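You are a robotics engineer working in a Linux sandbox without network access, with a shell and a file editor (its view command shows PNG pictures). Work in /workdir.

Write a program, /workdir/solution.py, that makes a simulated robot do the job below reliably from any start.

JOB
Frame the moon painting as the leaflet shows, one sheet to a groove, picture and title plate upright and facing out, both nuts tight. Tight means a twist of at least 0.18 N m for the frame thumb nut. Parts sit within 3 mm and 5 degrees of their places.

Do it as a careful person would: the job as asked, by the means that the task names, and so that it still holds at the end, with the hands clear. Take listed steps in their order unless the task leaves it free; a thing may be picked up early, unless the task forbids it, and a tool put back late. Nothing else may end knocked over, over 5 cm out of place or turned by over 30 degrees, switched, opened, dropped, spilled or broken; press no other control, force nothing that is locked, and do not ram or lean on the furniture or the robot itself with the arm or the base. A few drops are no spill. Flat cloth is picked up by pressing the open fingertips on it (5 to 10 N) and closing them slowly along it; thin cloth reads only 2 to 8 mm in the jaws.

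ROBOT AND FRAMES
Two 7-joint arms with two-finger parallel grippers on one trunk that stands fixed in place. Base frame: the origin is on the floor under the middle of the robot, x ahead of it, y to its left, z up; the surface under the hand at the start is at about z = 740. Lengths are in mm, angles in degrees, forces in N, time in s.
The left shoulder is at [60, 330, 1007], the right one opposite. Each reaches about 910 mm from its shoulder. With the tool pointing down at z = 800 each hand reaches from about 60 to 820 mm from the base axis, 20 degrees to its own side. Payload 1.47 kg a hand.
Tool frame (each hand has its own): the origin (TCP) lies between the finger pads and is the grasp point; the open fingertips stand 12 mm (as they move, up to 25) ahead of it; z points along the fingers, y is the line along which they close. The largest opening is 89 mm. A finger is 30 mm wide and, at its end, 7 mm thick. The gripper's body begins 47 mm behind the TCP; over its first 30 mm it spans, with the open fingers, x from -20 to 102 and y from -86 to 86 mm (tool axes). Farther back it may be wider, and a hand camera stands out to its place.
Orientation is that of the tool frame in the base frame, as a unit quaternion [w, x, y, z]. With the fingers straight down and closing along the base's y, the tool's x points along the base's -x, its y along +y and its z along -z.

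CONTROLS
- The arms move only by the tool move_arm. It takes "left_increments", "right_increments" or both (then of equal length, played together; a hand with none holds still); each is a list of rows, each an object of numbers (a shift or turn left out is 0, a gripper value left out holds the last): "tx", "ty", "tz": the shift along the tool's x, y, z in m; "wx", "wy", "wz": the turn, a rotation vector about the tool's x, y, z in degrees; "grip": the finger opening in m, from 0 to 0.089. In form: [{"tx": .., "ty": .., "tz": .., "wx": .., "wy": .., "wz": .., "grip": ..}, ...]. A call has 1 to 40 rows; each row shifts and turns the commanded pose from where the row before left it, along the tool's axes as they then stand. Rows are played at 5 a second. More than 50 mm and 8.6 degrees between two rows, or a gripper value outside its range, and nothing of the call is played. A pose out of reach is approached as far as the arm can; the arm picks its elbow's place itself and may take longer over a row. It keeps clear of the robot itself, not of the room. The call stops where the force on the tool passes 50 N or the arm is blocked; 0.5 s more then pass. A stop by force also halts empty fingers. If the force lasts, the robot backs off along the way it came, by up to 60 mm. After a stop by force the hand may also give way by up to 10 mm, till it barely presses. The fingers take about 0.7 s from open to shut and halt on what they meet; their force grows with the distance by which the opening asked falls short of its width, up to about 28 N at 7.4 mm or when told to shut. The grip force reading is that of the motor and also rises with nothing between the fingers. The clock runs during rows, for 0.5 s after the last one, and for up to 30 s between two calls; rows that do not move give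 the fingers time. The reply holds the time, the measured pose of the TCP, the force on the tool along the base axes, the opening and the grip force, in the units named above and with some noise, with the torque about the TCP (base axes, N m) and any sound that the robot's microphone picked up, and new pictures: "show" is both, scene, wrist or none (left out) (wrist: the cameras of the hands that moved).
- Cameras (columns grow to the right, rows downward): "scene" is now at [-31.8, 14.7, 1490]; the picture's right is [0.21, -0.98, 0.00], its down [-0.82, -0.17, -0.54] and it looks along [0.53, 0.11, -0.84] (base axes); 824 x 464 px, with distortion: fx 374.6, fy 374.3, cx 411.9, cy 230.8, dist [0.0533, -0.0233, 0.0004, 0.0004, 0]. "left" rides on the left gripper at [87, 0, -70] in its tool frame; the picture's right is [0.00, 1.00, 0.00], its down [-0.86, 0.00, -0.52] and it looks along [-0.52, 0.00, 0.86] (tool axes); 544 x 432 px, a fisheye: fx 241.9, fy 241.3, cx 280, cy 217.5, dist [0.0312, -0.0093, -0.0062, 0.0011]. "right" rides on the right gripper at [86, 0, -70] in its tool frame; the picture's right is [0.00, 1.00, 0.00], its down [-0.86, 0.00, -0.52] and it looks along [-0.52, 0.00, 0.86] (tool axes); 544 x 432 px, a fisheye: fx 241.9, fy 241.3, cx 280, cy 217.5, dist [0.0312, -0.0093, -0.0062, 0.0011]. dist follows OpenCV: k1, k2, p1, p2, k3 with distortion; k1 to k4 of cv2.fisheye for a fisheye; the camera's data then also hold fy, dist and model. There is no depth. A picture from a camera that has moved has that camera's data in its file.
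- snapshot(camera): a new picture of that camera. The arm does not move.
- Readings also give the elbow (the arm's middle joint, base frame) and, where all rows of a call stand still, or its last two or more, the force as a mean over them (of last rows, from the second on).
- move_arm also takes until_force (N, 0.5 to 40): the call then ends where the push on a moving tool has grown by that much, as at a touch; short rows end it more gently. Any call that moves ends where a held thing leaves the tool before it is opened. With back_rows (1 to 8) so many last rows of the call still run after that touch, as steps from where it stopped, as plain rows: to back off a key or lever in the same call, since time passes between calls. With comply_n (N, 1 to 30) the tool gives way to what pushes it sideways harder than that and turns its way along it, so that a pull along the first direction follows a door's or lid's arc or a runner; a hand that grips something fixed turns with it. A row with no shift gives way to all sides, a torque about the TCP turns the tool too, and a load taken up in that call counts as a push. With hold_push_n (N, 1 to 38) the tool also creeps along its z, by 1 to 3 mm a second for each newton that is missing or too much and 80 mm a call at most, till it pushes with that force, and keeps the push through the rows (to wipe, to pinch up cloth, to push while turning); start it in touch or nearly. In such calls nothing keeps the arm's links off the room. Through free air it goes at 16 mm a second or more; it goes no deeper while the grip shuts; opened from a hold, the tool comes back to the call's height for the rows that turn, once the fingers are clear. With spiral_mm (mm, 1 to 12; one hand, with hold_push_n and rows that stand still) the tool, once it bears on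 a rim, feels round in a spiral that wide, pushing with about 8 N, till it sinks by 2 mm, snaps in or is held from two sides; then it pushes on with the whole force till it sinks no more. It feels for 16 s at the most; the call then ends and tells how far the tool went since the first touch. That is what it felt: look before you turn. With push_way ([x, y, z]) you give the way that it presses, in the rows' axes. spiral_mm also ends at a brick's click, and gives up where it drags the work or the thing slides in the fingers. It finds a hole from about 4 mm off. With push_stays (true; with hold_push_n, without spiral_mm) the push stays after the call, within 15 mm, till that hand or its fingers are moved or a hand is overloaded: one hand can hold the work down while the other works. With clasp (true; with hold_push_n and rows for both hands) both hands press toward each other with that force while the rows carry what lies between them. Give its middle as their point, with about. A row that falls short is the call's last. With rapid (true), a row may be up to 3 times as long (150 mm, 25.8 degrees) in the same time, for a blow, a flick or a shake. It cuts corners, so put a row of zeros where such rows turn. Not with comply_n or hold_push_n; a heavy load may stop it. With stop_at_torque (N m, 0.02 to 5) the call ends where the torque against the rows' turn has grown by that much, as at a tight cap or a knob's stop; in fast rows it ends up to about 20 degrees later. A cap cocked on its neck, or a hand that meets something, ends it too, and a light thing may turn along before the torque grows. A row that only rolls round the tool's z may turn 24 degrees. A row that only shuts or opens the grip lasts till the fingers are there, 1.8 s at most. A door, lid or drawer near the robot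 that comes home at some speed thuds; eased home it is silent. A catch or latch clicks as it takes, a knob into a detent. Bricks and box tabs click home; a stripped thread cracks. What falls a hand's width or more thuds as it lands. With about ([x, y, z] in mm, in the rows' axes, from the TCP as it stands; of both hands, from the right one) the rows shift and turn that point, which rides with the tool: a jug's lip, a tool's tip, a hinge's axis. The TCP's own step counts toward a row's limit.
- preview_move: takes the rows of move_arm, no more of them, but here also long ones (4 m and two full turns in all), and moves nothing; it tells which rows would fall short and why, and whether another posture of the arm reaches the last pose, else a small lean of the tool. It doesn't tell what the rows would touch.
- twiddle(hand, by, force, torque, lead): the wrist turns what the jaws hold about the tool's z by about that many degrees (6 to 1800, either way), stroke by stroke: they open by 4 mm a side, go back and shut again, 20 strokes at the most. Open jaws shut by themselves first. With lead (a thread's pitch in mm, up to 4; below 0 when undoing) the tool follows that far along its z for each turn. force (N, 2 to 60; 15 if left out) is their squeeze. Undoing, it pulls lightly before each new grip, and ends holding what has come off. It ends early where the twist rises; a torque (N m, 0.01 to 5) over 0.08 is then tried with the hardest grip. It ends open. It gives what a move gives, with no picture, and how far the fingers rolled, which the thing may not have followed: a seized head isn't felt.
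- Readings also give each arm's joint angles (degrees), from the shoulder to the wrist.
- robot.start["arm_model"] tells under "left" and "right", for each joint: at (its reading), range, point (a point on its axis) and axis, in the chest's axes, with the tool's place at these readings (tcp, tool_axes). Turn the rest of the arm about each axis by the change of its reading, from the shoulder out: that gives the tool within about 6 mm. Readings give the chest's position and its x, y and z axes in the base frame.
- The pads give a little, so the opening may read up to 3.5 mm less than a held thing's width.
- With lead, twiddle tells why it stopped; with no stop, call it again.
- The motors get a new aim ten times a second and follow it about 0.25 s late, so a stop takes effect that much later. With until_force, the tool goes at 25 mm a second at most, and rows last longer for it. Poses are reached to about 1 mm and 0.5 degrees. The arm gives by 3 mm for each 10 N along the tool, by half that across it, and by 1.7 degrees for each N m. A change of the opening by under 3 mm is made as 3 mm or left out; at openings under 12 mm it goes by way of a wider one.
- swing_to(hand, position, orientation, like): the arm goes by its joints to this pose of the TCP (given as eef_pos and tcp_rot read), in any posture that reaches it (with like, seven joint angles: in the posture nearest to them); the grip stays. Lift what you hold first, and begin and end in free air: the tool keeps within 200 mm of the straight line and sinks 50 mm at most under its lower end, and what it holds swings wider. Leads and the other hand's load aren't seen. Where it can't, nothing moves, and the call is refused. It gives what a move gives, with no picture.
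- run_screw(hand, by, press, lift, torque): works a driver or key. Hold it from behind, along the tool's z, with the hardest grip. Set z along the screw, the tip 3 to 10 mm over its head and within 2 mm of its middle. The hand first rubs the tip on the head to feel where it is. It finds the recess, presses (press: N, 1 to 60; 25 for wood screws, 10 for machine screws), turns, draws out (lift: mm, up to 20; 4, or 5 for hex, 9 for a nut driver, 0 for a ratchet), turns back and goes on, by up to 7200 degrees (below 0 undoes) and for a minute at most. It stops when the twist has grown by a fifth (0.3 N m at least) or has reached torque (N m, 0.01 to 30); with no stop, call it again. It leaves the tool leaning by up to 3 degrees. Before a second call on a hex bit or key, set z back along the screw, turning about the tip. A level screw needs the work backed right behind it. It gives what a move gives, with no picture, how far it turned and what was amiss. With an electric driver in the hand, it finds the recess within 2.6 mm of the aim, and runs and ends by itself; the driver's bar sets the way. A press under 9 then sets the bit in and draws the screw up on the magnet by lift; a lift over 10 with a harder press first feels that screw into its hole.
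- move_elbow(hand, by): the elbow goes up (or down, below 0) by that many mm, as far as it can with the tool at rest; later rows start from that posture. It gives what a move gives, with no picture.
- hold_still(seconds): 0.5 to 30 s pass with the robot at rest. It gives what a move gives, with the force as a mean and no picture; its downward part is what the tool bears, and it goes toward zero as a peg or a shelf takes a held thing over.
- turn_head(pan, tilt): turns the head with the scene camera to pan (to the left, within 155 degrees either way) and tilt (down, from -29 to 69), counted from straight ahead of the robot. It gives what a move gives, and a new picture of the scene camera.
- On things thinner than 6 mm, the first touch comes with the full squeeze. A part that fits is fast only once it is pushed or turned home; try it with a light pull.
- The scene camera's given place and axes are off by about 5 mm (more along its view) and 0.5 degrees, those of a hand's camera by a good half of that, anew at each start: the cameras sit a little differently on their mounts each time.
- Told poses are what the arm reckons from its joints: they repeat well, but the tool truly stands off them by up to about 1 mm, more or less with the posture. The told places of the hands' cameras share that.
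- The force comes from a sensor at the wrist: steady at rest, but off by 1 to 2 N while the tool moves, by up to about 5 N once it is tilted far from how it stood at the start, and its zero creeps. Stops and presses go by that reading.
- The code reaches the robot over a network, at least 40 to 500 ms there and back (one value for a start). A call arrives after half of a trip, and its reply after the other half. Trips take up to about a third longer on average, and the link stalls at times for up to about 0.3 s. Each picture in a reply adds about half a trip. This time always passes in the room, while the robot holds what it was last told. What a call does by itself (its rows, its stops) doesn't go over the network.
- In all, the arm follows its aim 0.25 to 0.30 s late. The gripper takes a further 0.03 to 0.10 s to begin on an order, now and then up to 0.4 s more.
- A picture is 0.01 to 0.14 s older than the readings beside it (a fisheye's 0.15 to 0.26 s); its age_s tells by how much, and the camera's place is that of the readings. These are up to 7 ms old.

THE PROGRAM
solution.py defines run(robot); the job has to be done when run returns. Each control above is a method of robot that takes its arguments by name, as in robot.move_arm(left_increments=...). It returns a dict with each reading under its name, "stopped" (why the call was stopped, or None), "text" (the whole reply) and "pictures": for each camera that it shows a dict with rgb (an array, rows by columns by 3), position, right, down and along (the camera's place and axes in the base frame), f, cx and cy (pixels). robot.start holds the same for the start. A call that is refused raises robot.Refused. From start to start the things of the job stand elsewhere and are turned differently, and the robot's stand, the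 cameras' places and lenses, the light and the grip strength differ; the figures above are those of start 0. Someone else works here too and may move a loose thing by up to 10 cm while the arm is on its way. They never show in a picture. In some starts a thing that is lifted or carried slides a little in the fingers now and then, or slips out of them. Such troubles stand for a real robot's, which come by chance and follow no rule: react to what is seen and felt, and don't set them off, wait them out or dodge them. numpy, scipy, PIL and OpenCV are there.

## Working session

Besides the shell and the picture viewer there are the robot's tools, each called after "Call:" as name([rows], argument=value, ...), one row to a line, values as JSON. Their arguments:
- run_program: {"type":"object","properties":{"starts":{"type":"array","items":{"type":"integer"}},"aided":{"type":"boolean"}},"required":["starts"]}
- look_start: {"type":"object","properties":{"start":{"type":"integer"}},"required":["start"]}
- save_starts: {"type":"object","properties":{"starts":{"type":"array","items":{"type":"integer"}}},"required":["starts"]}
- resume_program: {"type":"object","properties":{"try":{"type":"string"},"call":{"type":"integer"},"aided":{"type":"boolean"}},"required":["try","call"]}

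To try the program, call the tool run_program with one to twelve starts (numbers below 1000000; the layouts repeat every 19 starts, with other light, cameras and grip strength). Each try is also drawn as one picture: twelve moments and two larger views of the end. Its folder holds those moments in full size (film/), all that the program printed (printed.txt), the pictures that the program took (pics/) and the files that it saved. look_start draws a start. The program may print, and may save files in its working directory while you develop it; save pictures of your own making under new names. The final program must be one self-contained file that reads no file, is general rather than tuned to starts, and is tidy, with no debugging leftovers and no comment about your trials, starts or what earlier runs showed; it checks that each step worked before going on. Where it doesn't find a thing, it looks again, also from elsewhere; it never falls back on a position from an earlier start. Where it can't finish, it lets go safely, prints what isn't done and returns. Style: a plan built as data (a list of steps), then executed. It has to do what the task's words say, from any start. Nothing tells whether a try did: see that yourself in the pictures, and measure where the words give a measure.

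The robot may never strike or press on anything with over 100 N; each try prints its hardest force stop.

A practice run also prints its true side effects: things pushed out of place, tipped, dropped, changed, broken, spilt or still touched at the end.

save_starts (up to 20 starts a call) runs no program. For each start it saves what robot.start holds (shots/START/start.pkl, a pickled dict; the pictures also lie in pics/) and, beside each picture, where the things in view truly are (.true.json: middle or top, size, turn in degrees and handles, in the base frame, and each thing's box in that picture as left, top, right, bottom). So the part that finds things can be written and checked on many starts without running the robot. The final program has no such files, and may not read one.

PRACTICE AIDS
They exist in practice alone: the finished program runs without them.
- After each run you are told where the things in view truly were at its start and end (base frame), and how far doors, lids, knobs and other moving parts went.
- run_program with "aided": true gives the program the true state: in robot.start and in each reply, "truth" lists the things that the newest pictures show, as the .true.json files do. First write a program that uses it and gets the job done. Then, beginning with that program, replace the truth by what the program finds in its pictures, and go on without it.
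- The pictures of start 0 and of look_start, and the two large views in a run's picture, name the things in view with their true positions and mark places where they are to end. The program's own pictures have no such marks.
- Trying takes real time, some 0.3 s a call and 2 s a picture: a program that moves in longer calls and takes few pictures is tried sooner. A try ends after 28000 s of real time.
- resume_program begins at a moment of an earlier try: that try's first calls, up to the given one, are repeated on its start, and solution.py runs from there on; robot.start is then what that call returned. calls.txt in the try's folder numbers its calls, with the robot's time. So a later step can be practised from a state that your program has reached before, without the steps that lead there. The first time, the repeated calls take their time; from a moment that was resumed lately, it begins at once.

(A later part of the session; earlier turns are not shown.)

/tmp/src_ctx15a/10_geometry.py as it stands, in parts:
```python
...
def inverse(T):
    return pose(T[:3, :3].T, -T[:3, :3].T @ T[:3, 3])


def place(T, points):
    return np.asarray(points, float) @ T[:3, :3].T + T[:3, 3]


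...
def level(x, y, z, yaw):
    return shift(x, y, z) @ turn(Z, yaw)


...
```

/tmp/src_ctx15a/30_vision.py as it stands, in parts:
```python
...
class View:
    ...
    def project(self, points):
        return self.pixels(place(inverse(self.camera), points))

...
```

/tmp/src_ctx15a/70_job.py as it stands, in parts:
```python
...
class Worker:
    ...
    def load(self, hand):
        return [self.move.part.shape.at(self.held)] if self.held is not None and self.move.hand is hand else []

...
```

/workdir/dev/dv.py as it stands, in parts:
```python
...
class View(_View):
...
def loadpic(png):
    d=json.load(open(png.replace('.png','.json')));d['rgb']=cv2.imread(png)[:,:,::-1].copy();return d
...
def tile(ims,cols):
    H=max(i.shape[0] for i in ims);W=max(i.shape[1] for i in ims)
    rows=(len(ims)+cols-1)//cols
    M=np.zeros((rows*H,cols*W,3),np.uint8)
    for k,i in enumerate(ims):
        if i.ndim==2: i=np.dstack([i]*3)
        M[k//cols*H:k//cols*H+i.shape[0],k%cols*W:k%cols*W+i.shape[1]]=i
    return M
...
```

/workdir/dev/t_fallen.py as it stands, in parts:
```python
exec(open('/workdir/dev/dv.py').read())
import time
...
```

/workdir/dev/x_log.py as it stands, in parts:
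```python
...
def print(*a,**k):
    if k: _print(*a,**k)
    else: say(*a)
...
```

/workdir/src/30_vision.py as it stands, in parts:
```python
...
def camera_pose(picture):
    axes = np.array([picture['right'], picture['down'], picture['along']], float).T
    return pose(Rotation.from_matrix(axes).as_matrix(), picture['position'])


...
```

View /workdir/runs/047_start133/film.png

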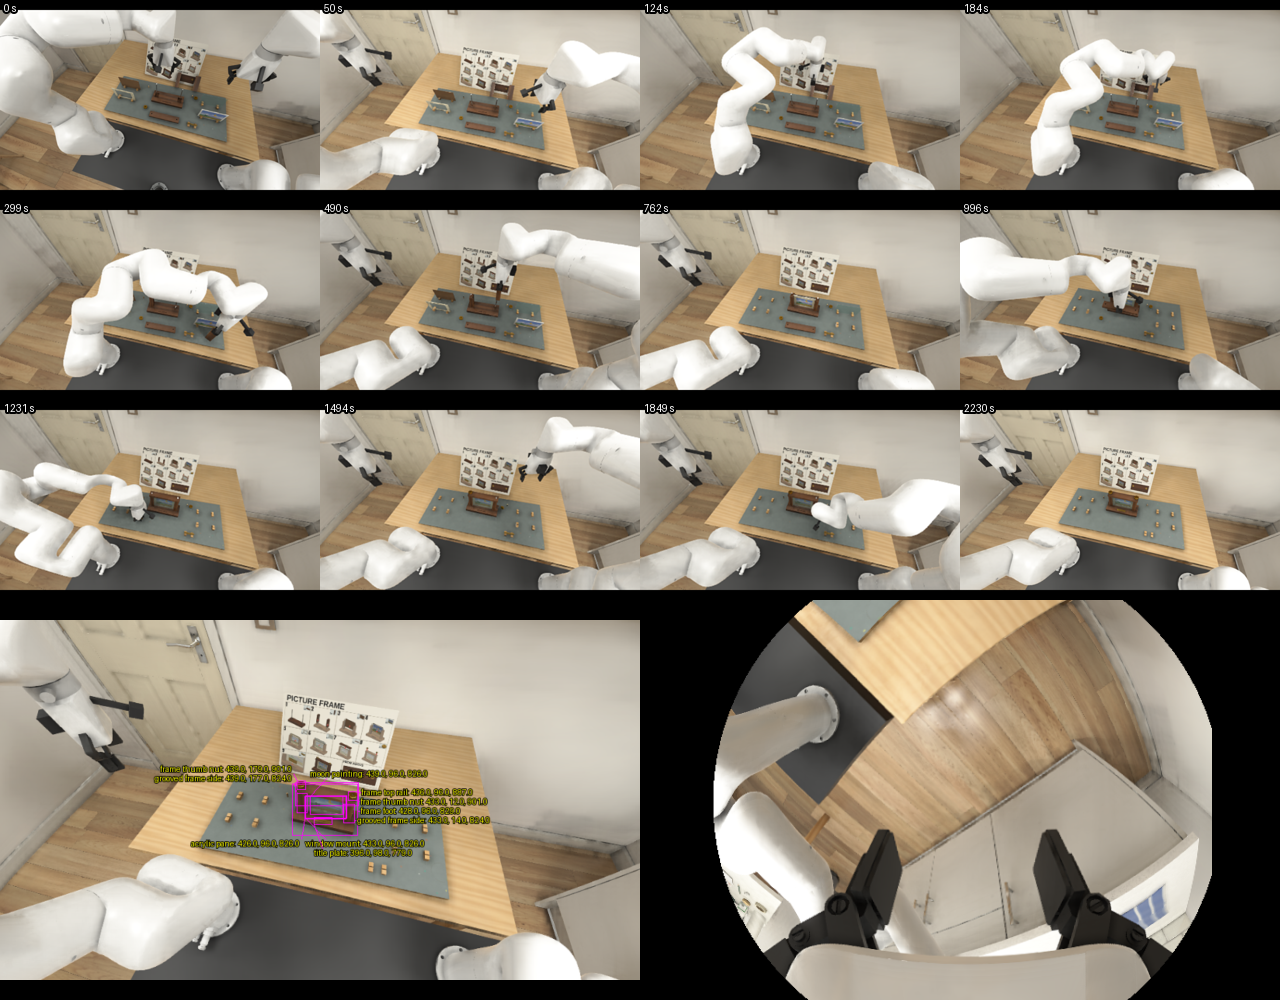

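```bash
cd /workdir && cat > /tmp/rel47.py <<'E'
import numpy as np
K='sl sr paint mount pane rail plate nl nr'.split()
D={
127:((423,167),(423,168,-91),[(433,250),(429,87),(434,168),(428,168),(421,168),(431,167),(391,170),(433,252),(429,85)]),
128:((415,104),(417,103,-91),[(427,184),(423,21),(428,103),(422,102),(416,104),(426,103),(385,104),(427,186),(423,19)]),
129:((470,101),(474,100,-90),[(482,181),(482,18),(485,100),(479,99),(472,100),(482,100),(442,100),(482,183),(482,16)]),
130:((515,110),(516,110,-90),[(524,192),(524,29),(528,109),(521,110),(514,111),(524,110),(484,111),(524,194),(524,27)]),
131:((470,149),(471,148,-90),[(478,230),(479,67),(481,148),(476,149),(468,147),(478,149),(438,149),(478,232),(479,65)]),
132:((513,141),(513,142,-89),[(520,224),(522,61),(524,143),(518,143),(511,143),(521,142),(481,142),(520,226),(522,59)]),
133:((422,89),(428,96,-92),[(439,177),(433,14),(439,96),(433,96),(426,96),(436,96),(396,98),(439,179),(433,12)]),
134:((570,110),(571,110,-93),[(583,191),(575,28),(583,109),(576,109),(569,111),(580,110),(539,112),(583,193),(575,27)]),
135:((464,81),(466,85,-90),[(475,166),(473,3),(478,84),(471,84),(465,84),(474,84),(434,85),(475,168),(474,1)]),
136:((471,204),(472,205,-91),[(481,286),(479,123),(483,205),(477,204),(470,205),(480,205),(440,206),(481,289),(479,122)]),
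137:((465,110),(467,112,-90),[(475,193),(475,30),(478,112),(472,112),(465,111),(475,112),(435,111),(475,195),(475,28)]),
138:((456,88),(457,90,-90),[(465,171),(465,8),(468,89),(461,89),(455,89),(465,89),(425,90),(465,173),(465,6)]),
}
rows={}
for s,(f0,f,p) in D.items():
    a=np.radians(f[2]+90);R=np.array([[np.cos(a),np.sin(a)],[-np.sin(a),np.cos(a)]])
    print(s,'foot moved %.1f'%np.hypot(f[0]-f0[0],f[1]-f0[1]),' '.join('%s(%.0f,%.0f)'%(k,*(R@(np.array(v)-f[:2]))) for k,v in zip(K,p)))
    for k,v in zip(K,p): rows.setdefault(k,[]).append(R@(np.array(v)-f[:2]))
for k,v in rows.items():
    v=np.array(v);m=np.median(v,0);print(k,m.round(1),'max dev %.1f'%np.linalg.norm(v-m,axis=1).max())
E
python3 /tmp/rel47.py; ls runs/047_start127/pics | tail -4; grep -c twiddle runs/047_*/calls.txt; grep twiddle runs/047_start133/calls.txt | cut -c1-260
python3 - <<'E'
import glob,cv2,numpy as np
ims=[]
for d in sorted(glob.glob('/workdir/runs/047_*')):
    f=sorted(glob.glob(d+'/pics/*.png'))[-1]
    im=cv2.imread(f)[20:330,70:490];im=cv2.resize(im,None,fx=1.1,fy=1.1,interpolation=cv2.INTER_CUBIC)
    cv2.putText(im,d[-3:],(4,20),0,0.7,(0,255,255),2);ims.append(im)
cv2.imwrite('/tmp/end47.png',np.vstack([np.hstack(ims[i:i+3]) for i in range(0,12,3)]))
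E
```

```text
127 foot moved 1.0 sl(9,82) sr(7,-81) paint(11,0) mount(5,0) pane(-2,-0) rail(8,-1) plate(-32,1) nl(9,84) nr(7,-83)
128 foot moved 2.2 sl(9,81) sr(7,-82) paint(11,0) mount(5,-1) pane(-1,1) rail(9,0) plate(-32,0) nl(9,83) nr(7,-84)
129 foot moved 4.1 sl(8,81) sr(8,-82) paint(11,0) mount(5,-1) pane(-2,0) rail(8,0) plate(-32,0) nl(8,83) nr(8,-84)
130 foot moved 1.0 sl(8,82) sr(8,-81) paint(12,-1) mount(5,0) pane(-2,1) rail(8,0) plate(-32,1) nl(8,84) nr(8,-83)
131 foot moved 1.4 sl(7,82) sr(8,-81) paint(10,0) mount(5,1) pane(-3,-1) rail(7,1) plate(-33,1) nl(7,84) nr(8,-83)
132 foot moved 1.0 sl(8,82) sr(8,-81) paint(11,1) mount(5,1) pane(-2,1) rail(8,-0) plate(-32,1) nl(8,84) nr(8,-83)
133 foot moved 9.2 sl(8,81) sr(8,-82) paint(11,0) mount(5,0) pane(-2,-0) rail(8,0) plate(-32,1) nl(8,83) nr(8,-84)
134 foot moved 1.0 sl(8,82) sr(8,-82) paint(12,-0) mount(5,-1) pane(-2,1) rail(9,0) plate(-32,0) nl(8,84) nr(8,-83)
135 foot moved 4.5 sl(9,81) sr(7,-82) paint(12,-1) mount(5,-1) pane(-1,-1) rail(8,-1) plate(-32,0) nl(9,83) nr(8,-84)
136 foot moved 1.4 sl(8,81) sr(8,-82) paint(11,0) mount(5,-1) pane(-2,-0) rail(8,0) plate(-32,0) nl(8,84) nr(8,-83)
137 foot moved 2.8 sl(8,81) sr(8,-82) paint(11,0) mount(5,0) pane(-2,-1) rail(8,0) plate(-32,-1) nl(8,83) nr(8,-84)
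138 foot moved 2.2 sl(8,81) sr(8,-82) paint(11,-1) mount(4,-1) pane(-2,-1) rail(8,-1) plate(-32,0) nl(8,83) nr(8,-84)
sl [ 8.  81.2] max dev 1.3
sr [  8.  -81.8] max dev 1.1
paint [11.  0.] max dev 1.4
mount [ 5.  -0.4] max dev 1.4
pane [-2. -0.] max dev 1.4
rail [8. 0.] max dev 1.4
plate [-32.    0.4] max dev 1.4
nl [ 8.  83.4] max dev 1.2
nr [  8.  -83.5] max dev 0.9
388_right.json
388_right.png
392_right.json
392_right.png
runs/047_start127/calls.txt:6
runs/047_start128/calls.txt:6
runs/047_start129/calls.txt:6
runs/047_start130/calls.txt:6
runs/047_start131/calls.txt:6
runs/047_start132/calls.txt:6
runs/047_start133/calls.txt:6
runs/047_start134/calls.txt:6
runs/047_start135/calls.txt:6
runs/047_start136/calls.txt:7
runs/047_start137/calls.txt:7
runs/047_start138/calls.txt:6
626 1316.0 s twiddle
627 1378.3 s twiddle
628 1416.2 s twiddle
876 2013.8 s twiddle
877 2073.2 s twiddle
878 2117.9 s twiddle
```

View /tmp/end47.png

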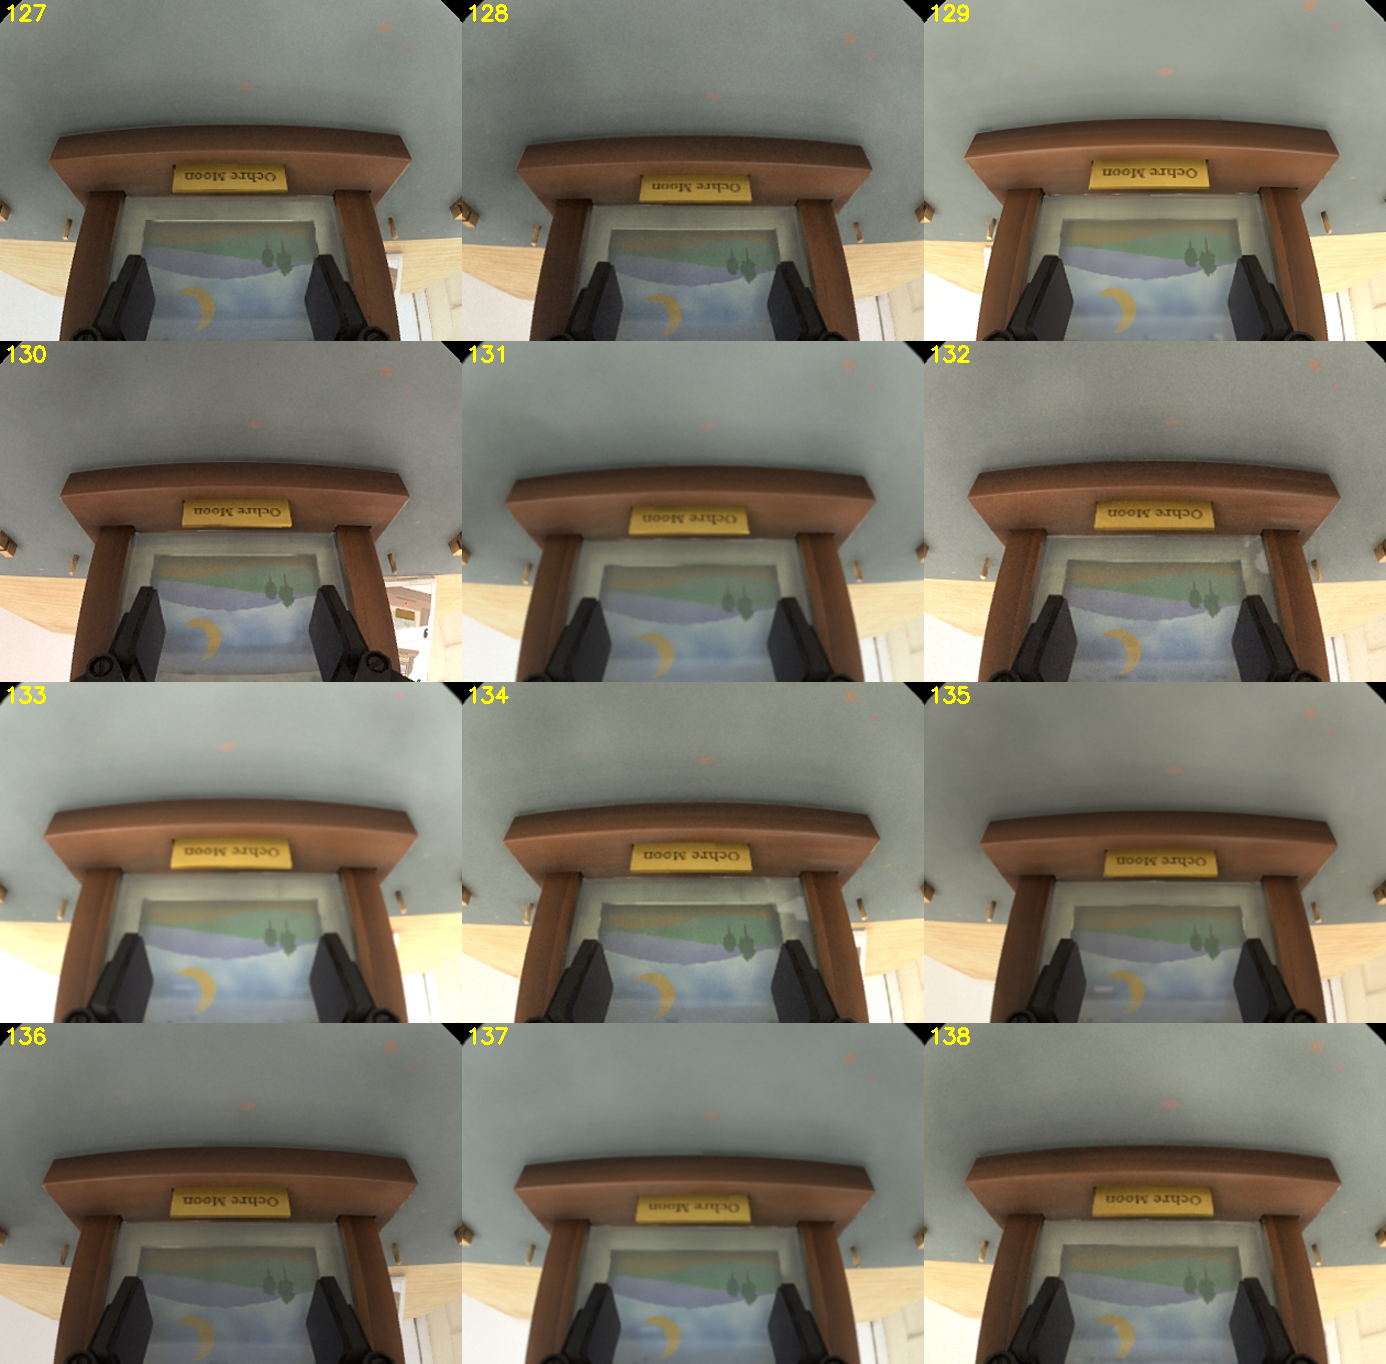

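```bash
cd /workdir && cat > /tmp/back47.py <<'E'
exec(open('/workdir/dev/dv.py').read())
exec(open('/tmp/rel47.py').read().split('rows={}')[0])
ims=[]
for s,(f0,f,p) in D.items():
    d=f'/workdir/runs/047_start{s}';F=level(f[0],f[1],752,f[2]+90)
    best=None
    for png in sorted(glob.glob(d+'/pics/*_left.png')+glob.glob(d+'/pics/*_right.png')):
        j=json.load(open(png.replace('.png','.json')));e=place(inverse(F),np.array([j['position']],float))[0]
        if e[0]>30 and 130<e[2]<330 and abs(e[1])<200: best=(png,e)
    if best is None: print(s,'none');ims.append(np.zeros((300,460,3),np.uint8));continue
    png,e=best;v=View(loadpic(png));c=v.project(place(F,np.array([[17,0,90.]])))[0].round().astype(int)
    print(s,os.path.basename(png),e.round(),c)
    im=cv2.copyMakeBorder(v.rgb[:,:,::-1],300,300,300,300,0)[c[1]+200:c[1]+400,c[0]+147:c[0]+453]
    im=cv2.resize((255*(im/255.)**0.7).astype(np.uint8),(460,300),interpolation=cv2.INTER_CUBIC);cv2.putText(im,'%d %s'%(s,os.path.basename(png)[:-4]),(4,20),0,0.6,(0,255,255),2);ims.append(im)
cv2.imwrite('/tmp/back47.png',tile(ims,3))
E
python3 /tmp/back47.py
```

```text
127 349_left.png [ 93. -79. 274.] [182 179]
128 306_right.png [ 83. -46. 275.] [194 139]
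129 401_left.png [  92. -100.  275.] [187 199]
130 447_left.png [ 93. -93. 275.] [184 194]
131 364_left.png [  33. -164.  274.] [248 260]
132 328_left.png [ 46.  -5. 274.] [243  95]
133 936_right.png [ 71. -22. 265.] [206 119]
134 298_left.png [ 93. -97. 274.] [186 202]
135 365_left.png [  70. -146.  266.] [212 248]
136 375_left.png [  63. -148.  273.] [217 245]
137 332_left.png [  84. -125.  264.] [196 231]
138 358_left.png [  71. -144.  266.] [211 246]
```

View /tmp/back47.png

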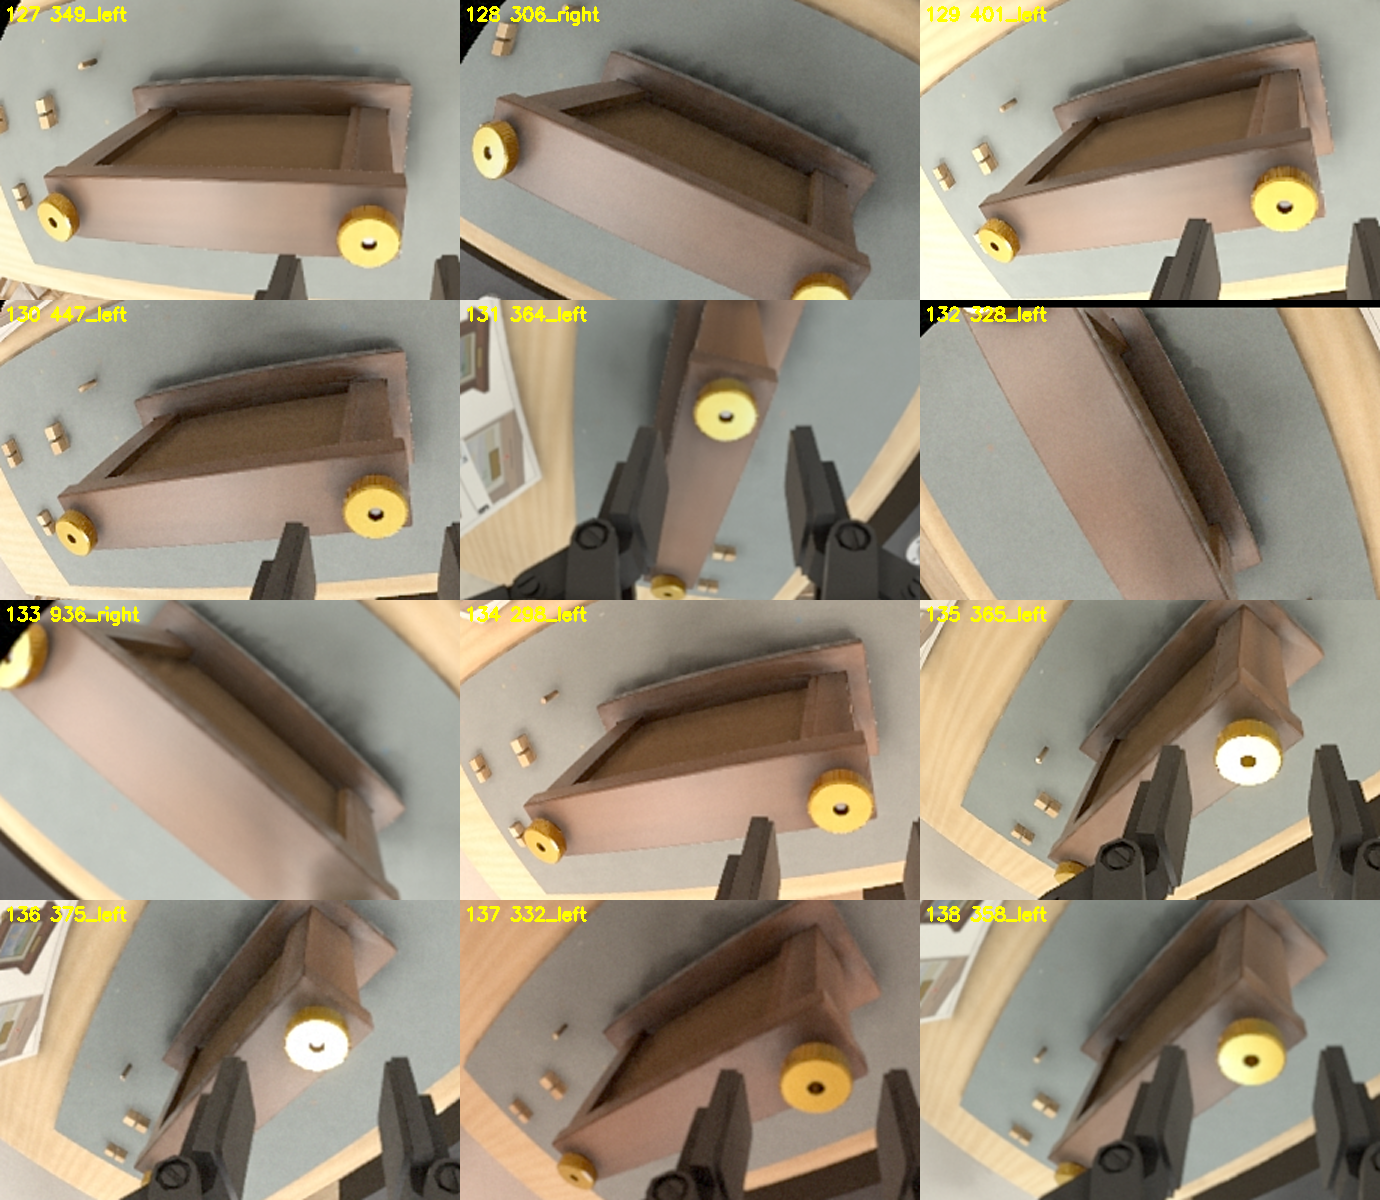

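```bash
cd /workdir && cat > /tmp/back47b.py <<'E'
exec(open('/workdir/dev/dv.py').read())
exec(open('/tmp/rel47.py').read().split('rows={}')[0])
ims=[]
for s in (131,132):
    f=D[s][1];d=f'/workdir/runs/047_start{s}';F=level(f[0],f[1],752,f[2]+90);c=[]
    for png in sorted(glob.glob(d+'/pics/*_left.png')+glob.glob(d+'/pics/*_right.png'))[16:]:
        j=json.load(open(png.replace('.png','.json')));e=place(inverse(F),np.array([j['position']],float))[0]
        if abs(e[1])<260 and e[2]>150 and e[0]>-110: c.append((png,e))
    print(s,[(os.path.basename(p)[:-4],e.round().tolist()) for p,e in c])
    for png,e in c[-13:-1]:
        v=View(loadpic(png));q=v.project(place(F,np.array([[17,0,100.]])))[0].round().astype(int).clip(0,430)
        im=cv2.copyMakeBorder(v.rgb[:,:,::-1],300,300,300,300,0)[q[1]+200:q[1]+400,q[0]+170:q[0]+430]
        im=cv2.resize((255*(im/255.)**0.7).astype(np.uint8),(338,260),interpolation=cv2.INTER_CUBIC);cv2.putText(im,'%d %s'%(s,os.path.basename(png)[:-4]),(4,20),0,0.6,(0,255,255),2);ims.append(im)
cv2.imwrite('/tmp/back47b.png',tile(ims,4))
E
python3 /tmp/back47b.py
```

```text
131 [('078_left', [38.0, 210.0, 240.0]), ('084_left', [153.0, 182.0, 246.0]), ('087_left', [153.0, 183.0, 176.0]), ('095_left', [6.0, -4.0, 336.0]), ('101_left', [7.0, -4.0, 258.0]), ('107_left', [178.0, 67.0, 246.0]), ('110_left', [177.0, 64.0, 176.0]), ('117_left', [8.0, -167.0, 336.0]), ('129_left', [8.0, -167.0, 254.0]), ('134_left', [-31.0, 205.0, 244.0]), ('137_left', [28.0, 206.0, 244.0]), ('146_left', [19.0, -84.0, 324.0]), ('151_left', [18.0, -84.0, 274.0]), ('168_left', [11.0, -86.0, 323.0]), ('173_left', [12.0, -85.0, 275.0]), ('181_left', [-72.0, 205.0, 243.0]), ('190_left', [5.0, -85.0, 324.0]), ('195_left', [5.0, -84.0, 275.0]), ('212_left', [0.0, -70.0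, 337.0]), ('218_left', [0.0, -70.0, 337.0]), ('223_left', [-1.0, -71.0, 289.0]), ('233_left', [-92.0, 190.0, 339.0]), ('237_left', [160.0, 219.0, 350.0]), ('240_left', [-15.0, 206.0, 310.0]), ('243_left', [-45.0, 60.0, 344.0]), ('246_left', [-92.0, -114.0, 296.0]), ('249_left', [4.0, -52.0, 350.0]), ('255_right', [-92.0, -187.0, 338.0]), ('258_right', [162.0, -214.0, 349.0]), ('261_right', [-14.0, -203.0, 308.0]), ('265_right', [-45.0, -58.0, 344.0]), ('268_right', [-96.0, 112.0, 295.0]), ('271_right', [-29.0, 24.0, 348.0]), ('297_left', [9.0, -84.0, 272.0]), ('312_left', [94.0, 85.0, 260.0]), ('316_left', [93.0, 84.0, 291.0]), ('321_left', [91.0, 62.0, 265.0]), ('331_left', [81.0, 42.0, 274.0]), ('344_left', [-53.0, -143.0, 260.0]), ('348_left', [-51.0, -144.0, 293.0]), ('354_left', [84.0, -126.0, 265.0]), ('364_left', [33.0, -164.0, 274.0])]
132 [('078_left', [8.0, -6.0, 335.0]), ('084_left', [7.0, -6.0, 257.0]), ('090_left', [164.0, -115.0, 245.0]), ('094_left', [164.0, -113.0, 176.0]), ('101_left', [4.0, -170.0, 336.0]), ('109_left', [5.0, -169.0, 257.0]), ('115_left', [-26.0, 202.0, 244.0]), ('118_left', [34.0, 201.0, 243.0]), ('127_left', [16.0, -88.0, 323.0]), ('132_left', [16.0, -89.0, 274.0]), ('150_left', [10.0, -88.0, 323.0]), ('154_left', [9.0, -88.0, 274.0]), ('163_left', [-67.0, 203.0, 243.0]), ('172_left', [6.0, -88.0, 322.0]), ('182_left', [4.0, -88.0, 323.0]), ('186_left', [3.0, -86.0, 275.0]), ('194_right', [-34.0, -222.0, 256.0]), ('197_right', [26.0, -223.0, 256.0]), ('207_right', [-0.0, 69.0, 335.0]), ('212_right', [-1.0, 69.0, 288.0]), ('250_left', [3.0, -77.0, 283.0]), ('265_left', [73.0, 142.0, 259.0]), ('270_left', [72.0, 143.0, 259.0]), ('275_left', [70.0, 143.0, 291.0]), ('280_left', [91.0, 60.0, 264.0]), ('290_left', [95.0, 77.0, 272.0]), ('307_right',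 [68.0, -146.0, 259.0]), ('311_right', [68.0, -145.0, 292.0]), ('318_left', [83.0, -127.0, 266.0]), ('328_left', [46.0, -5.0, 274.0])]
```

View /tmp/back47b.png

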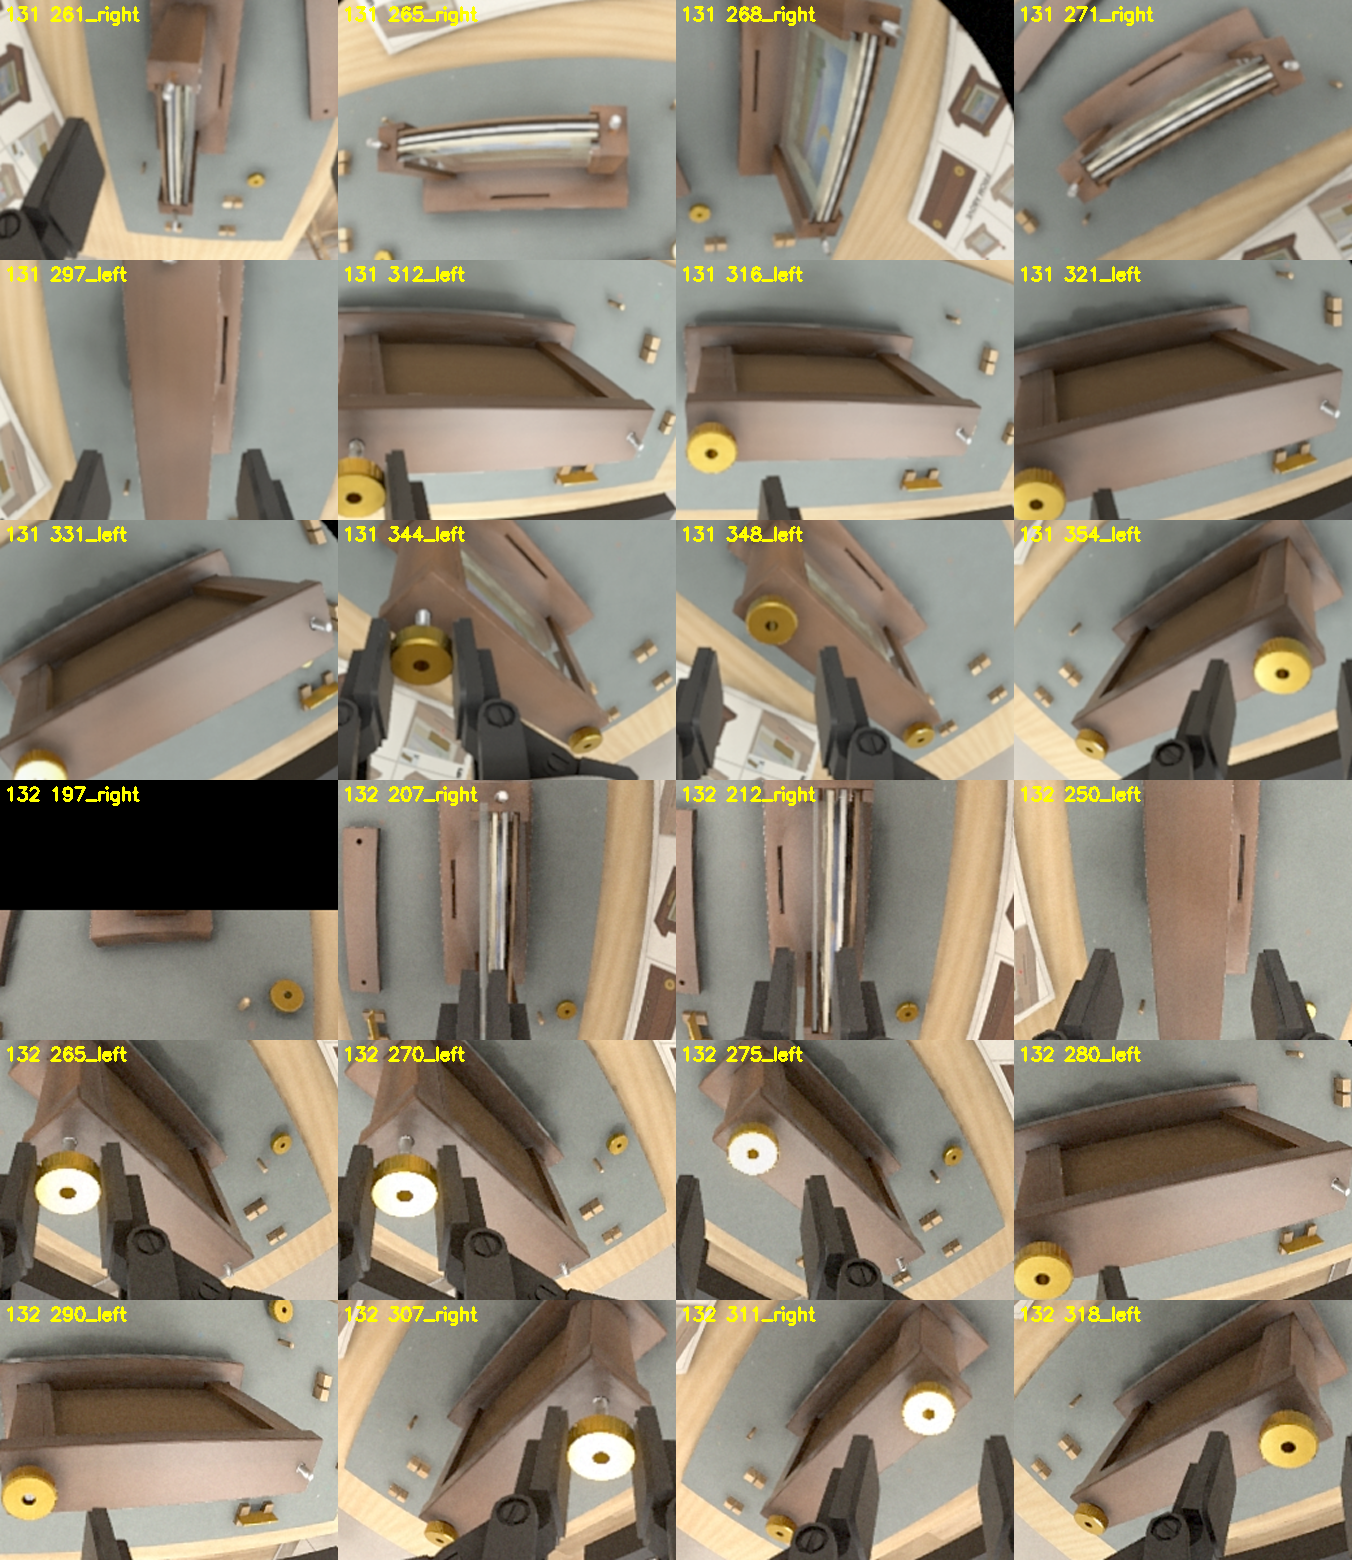

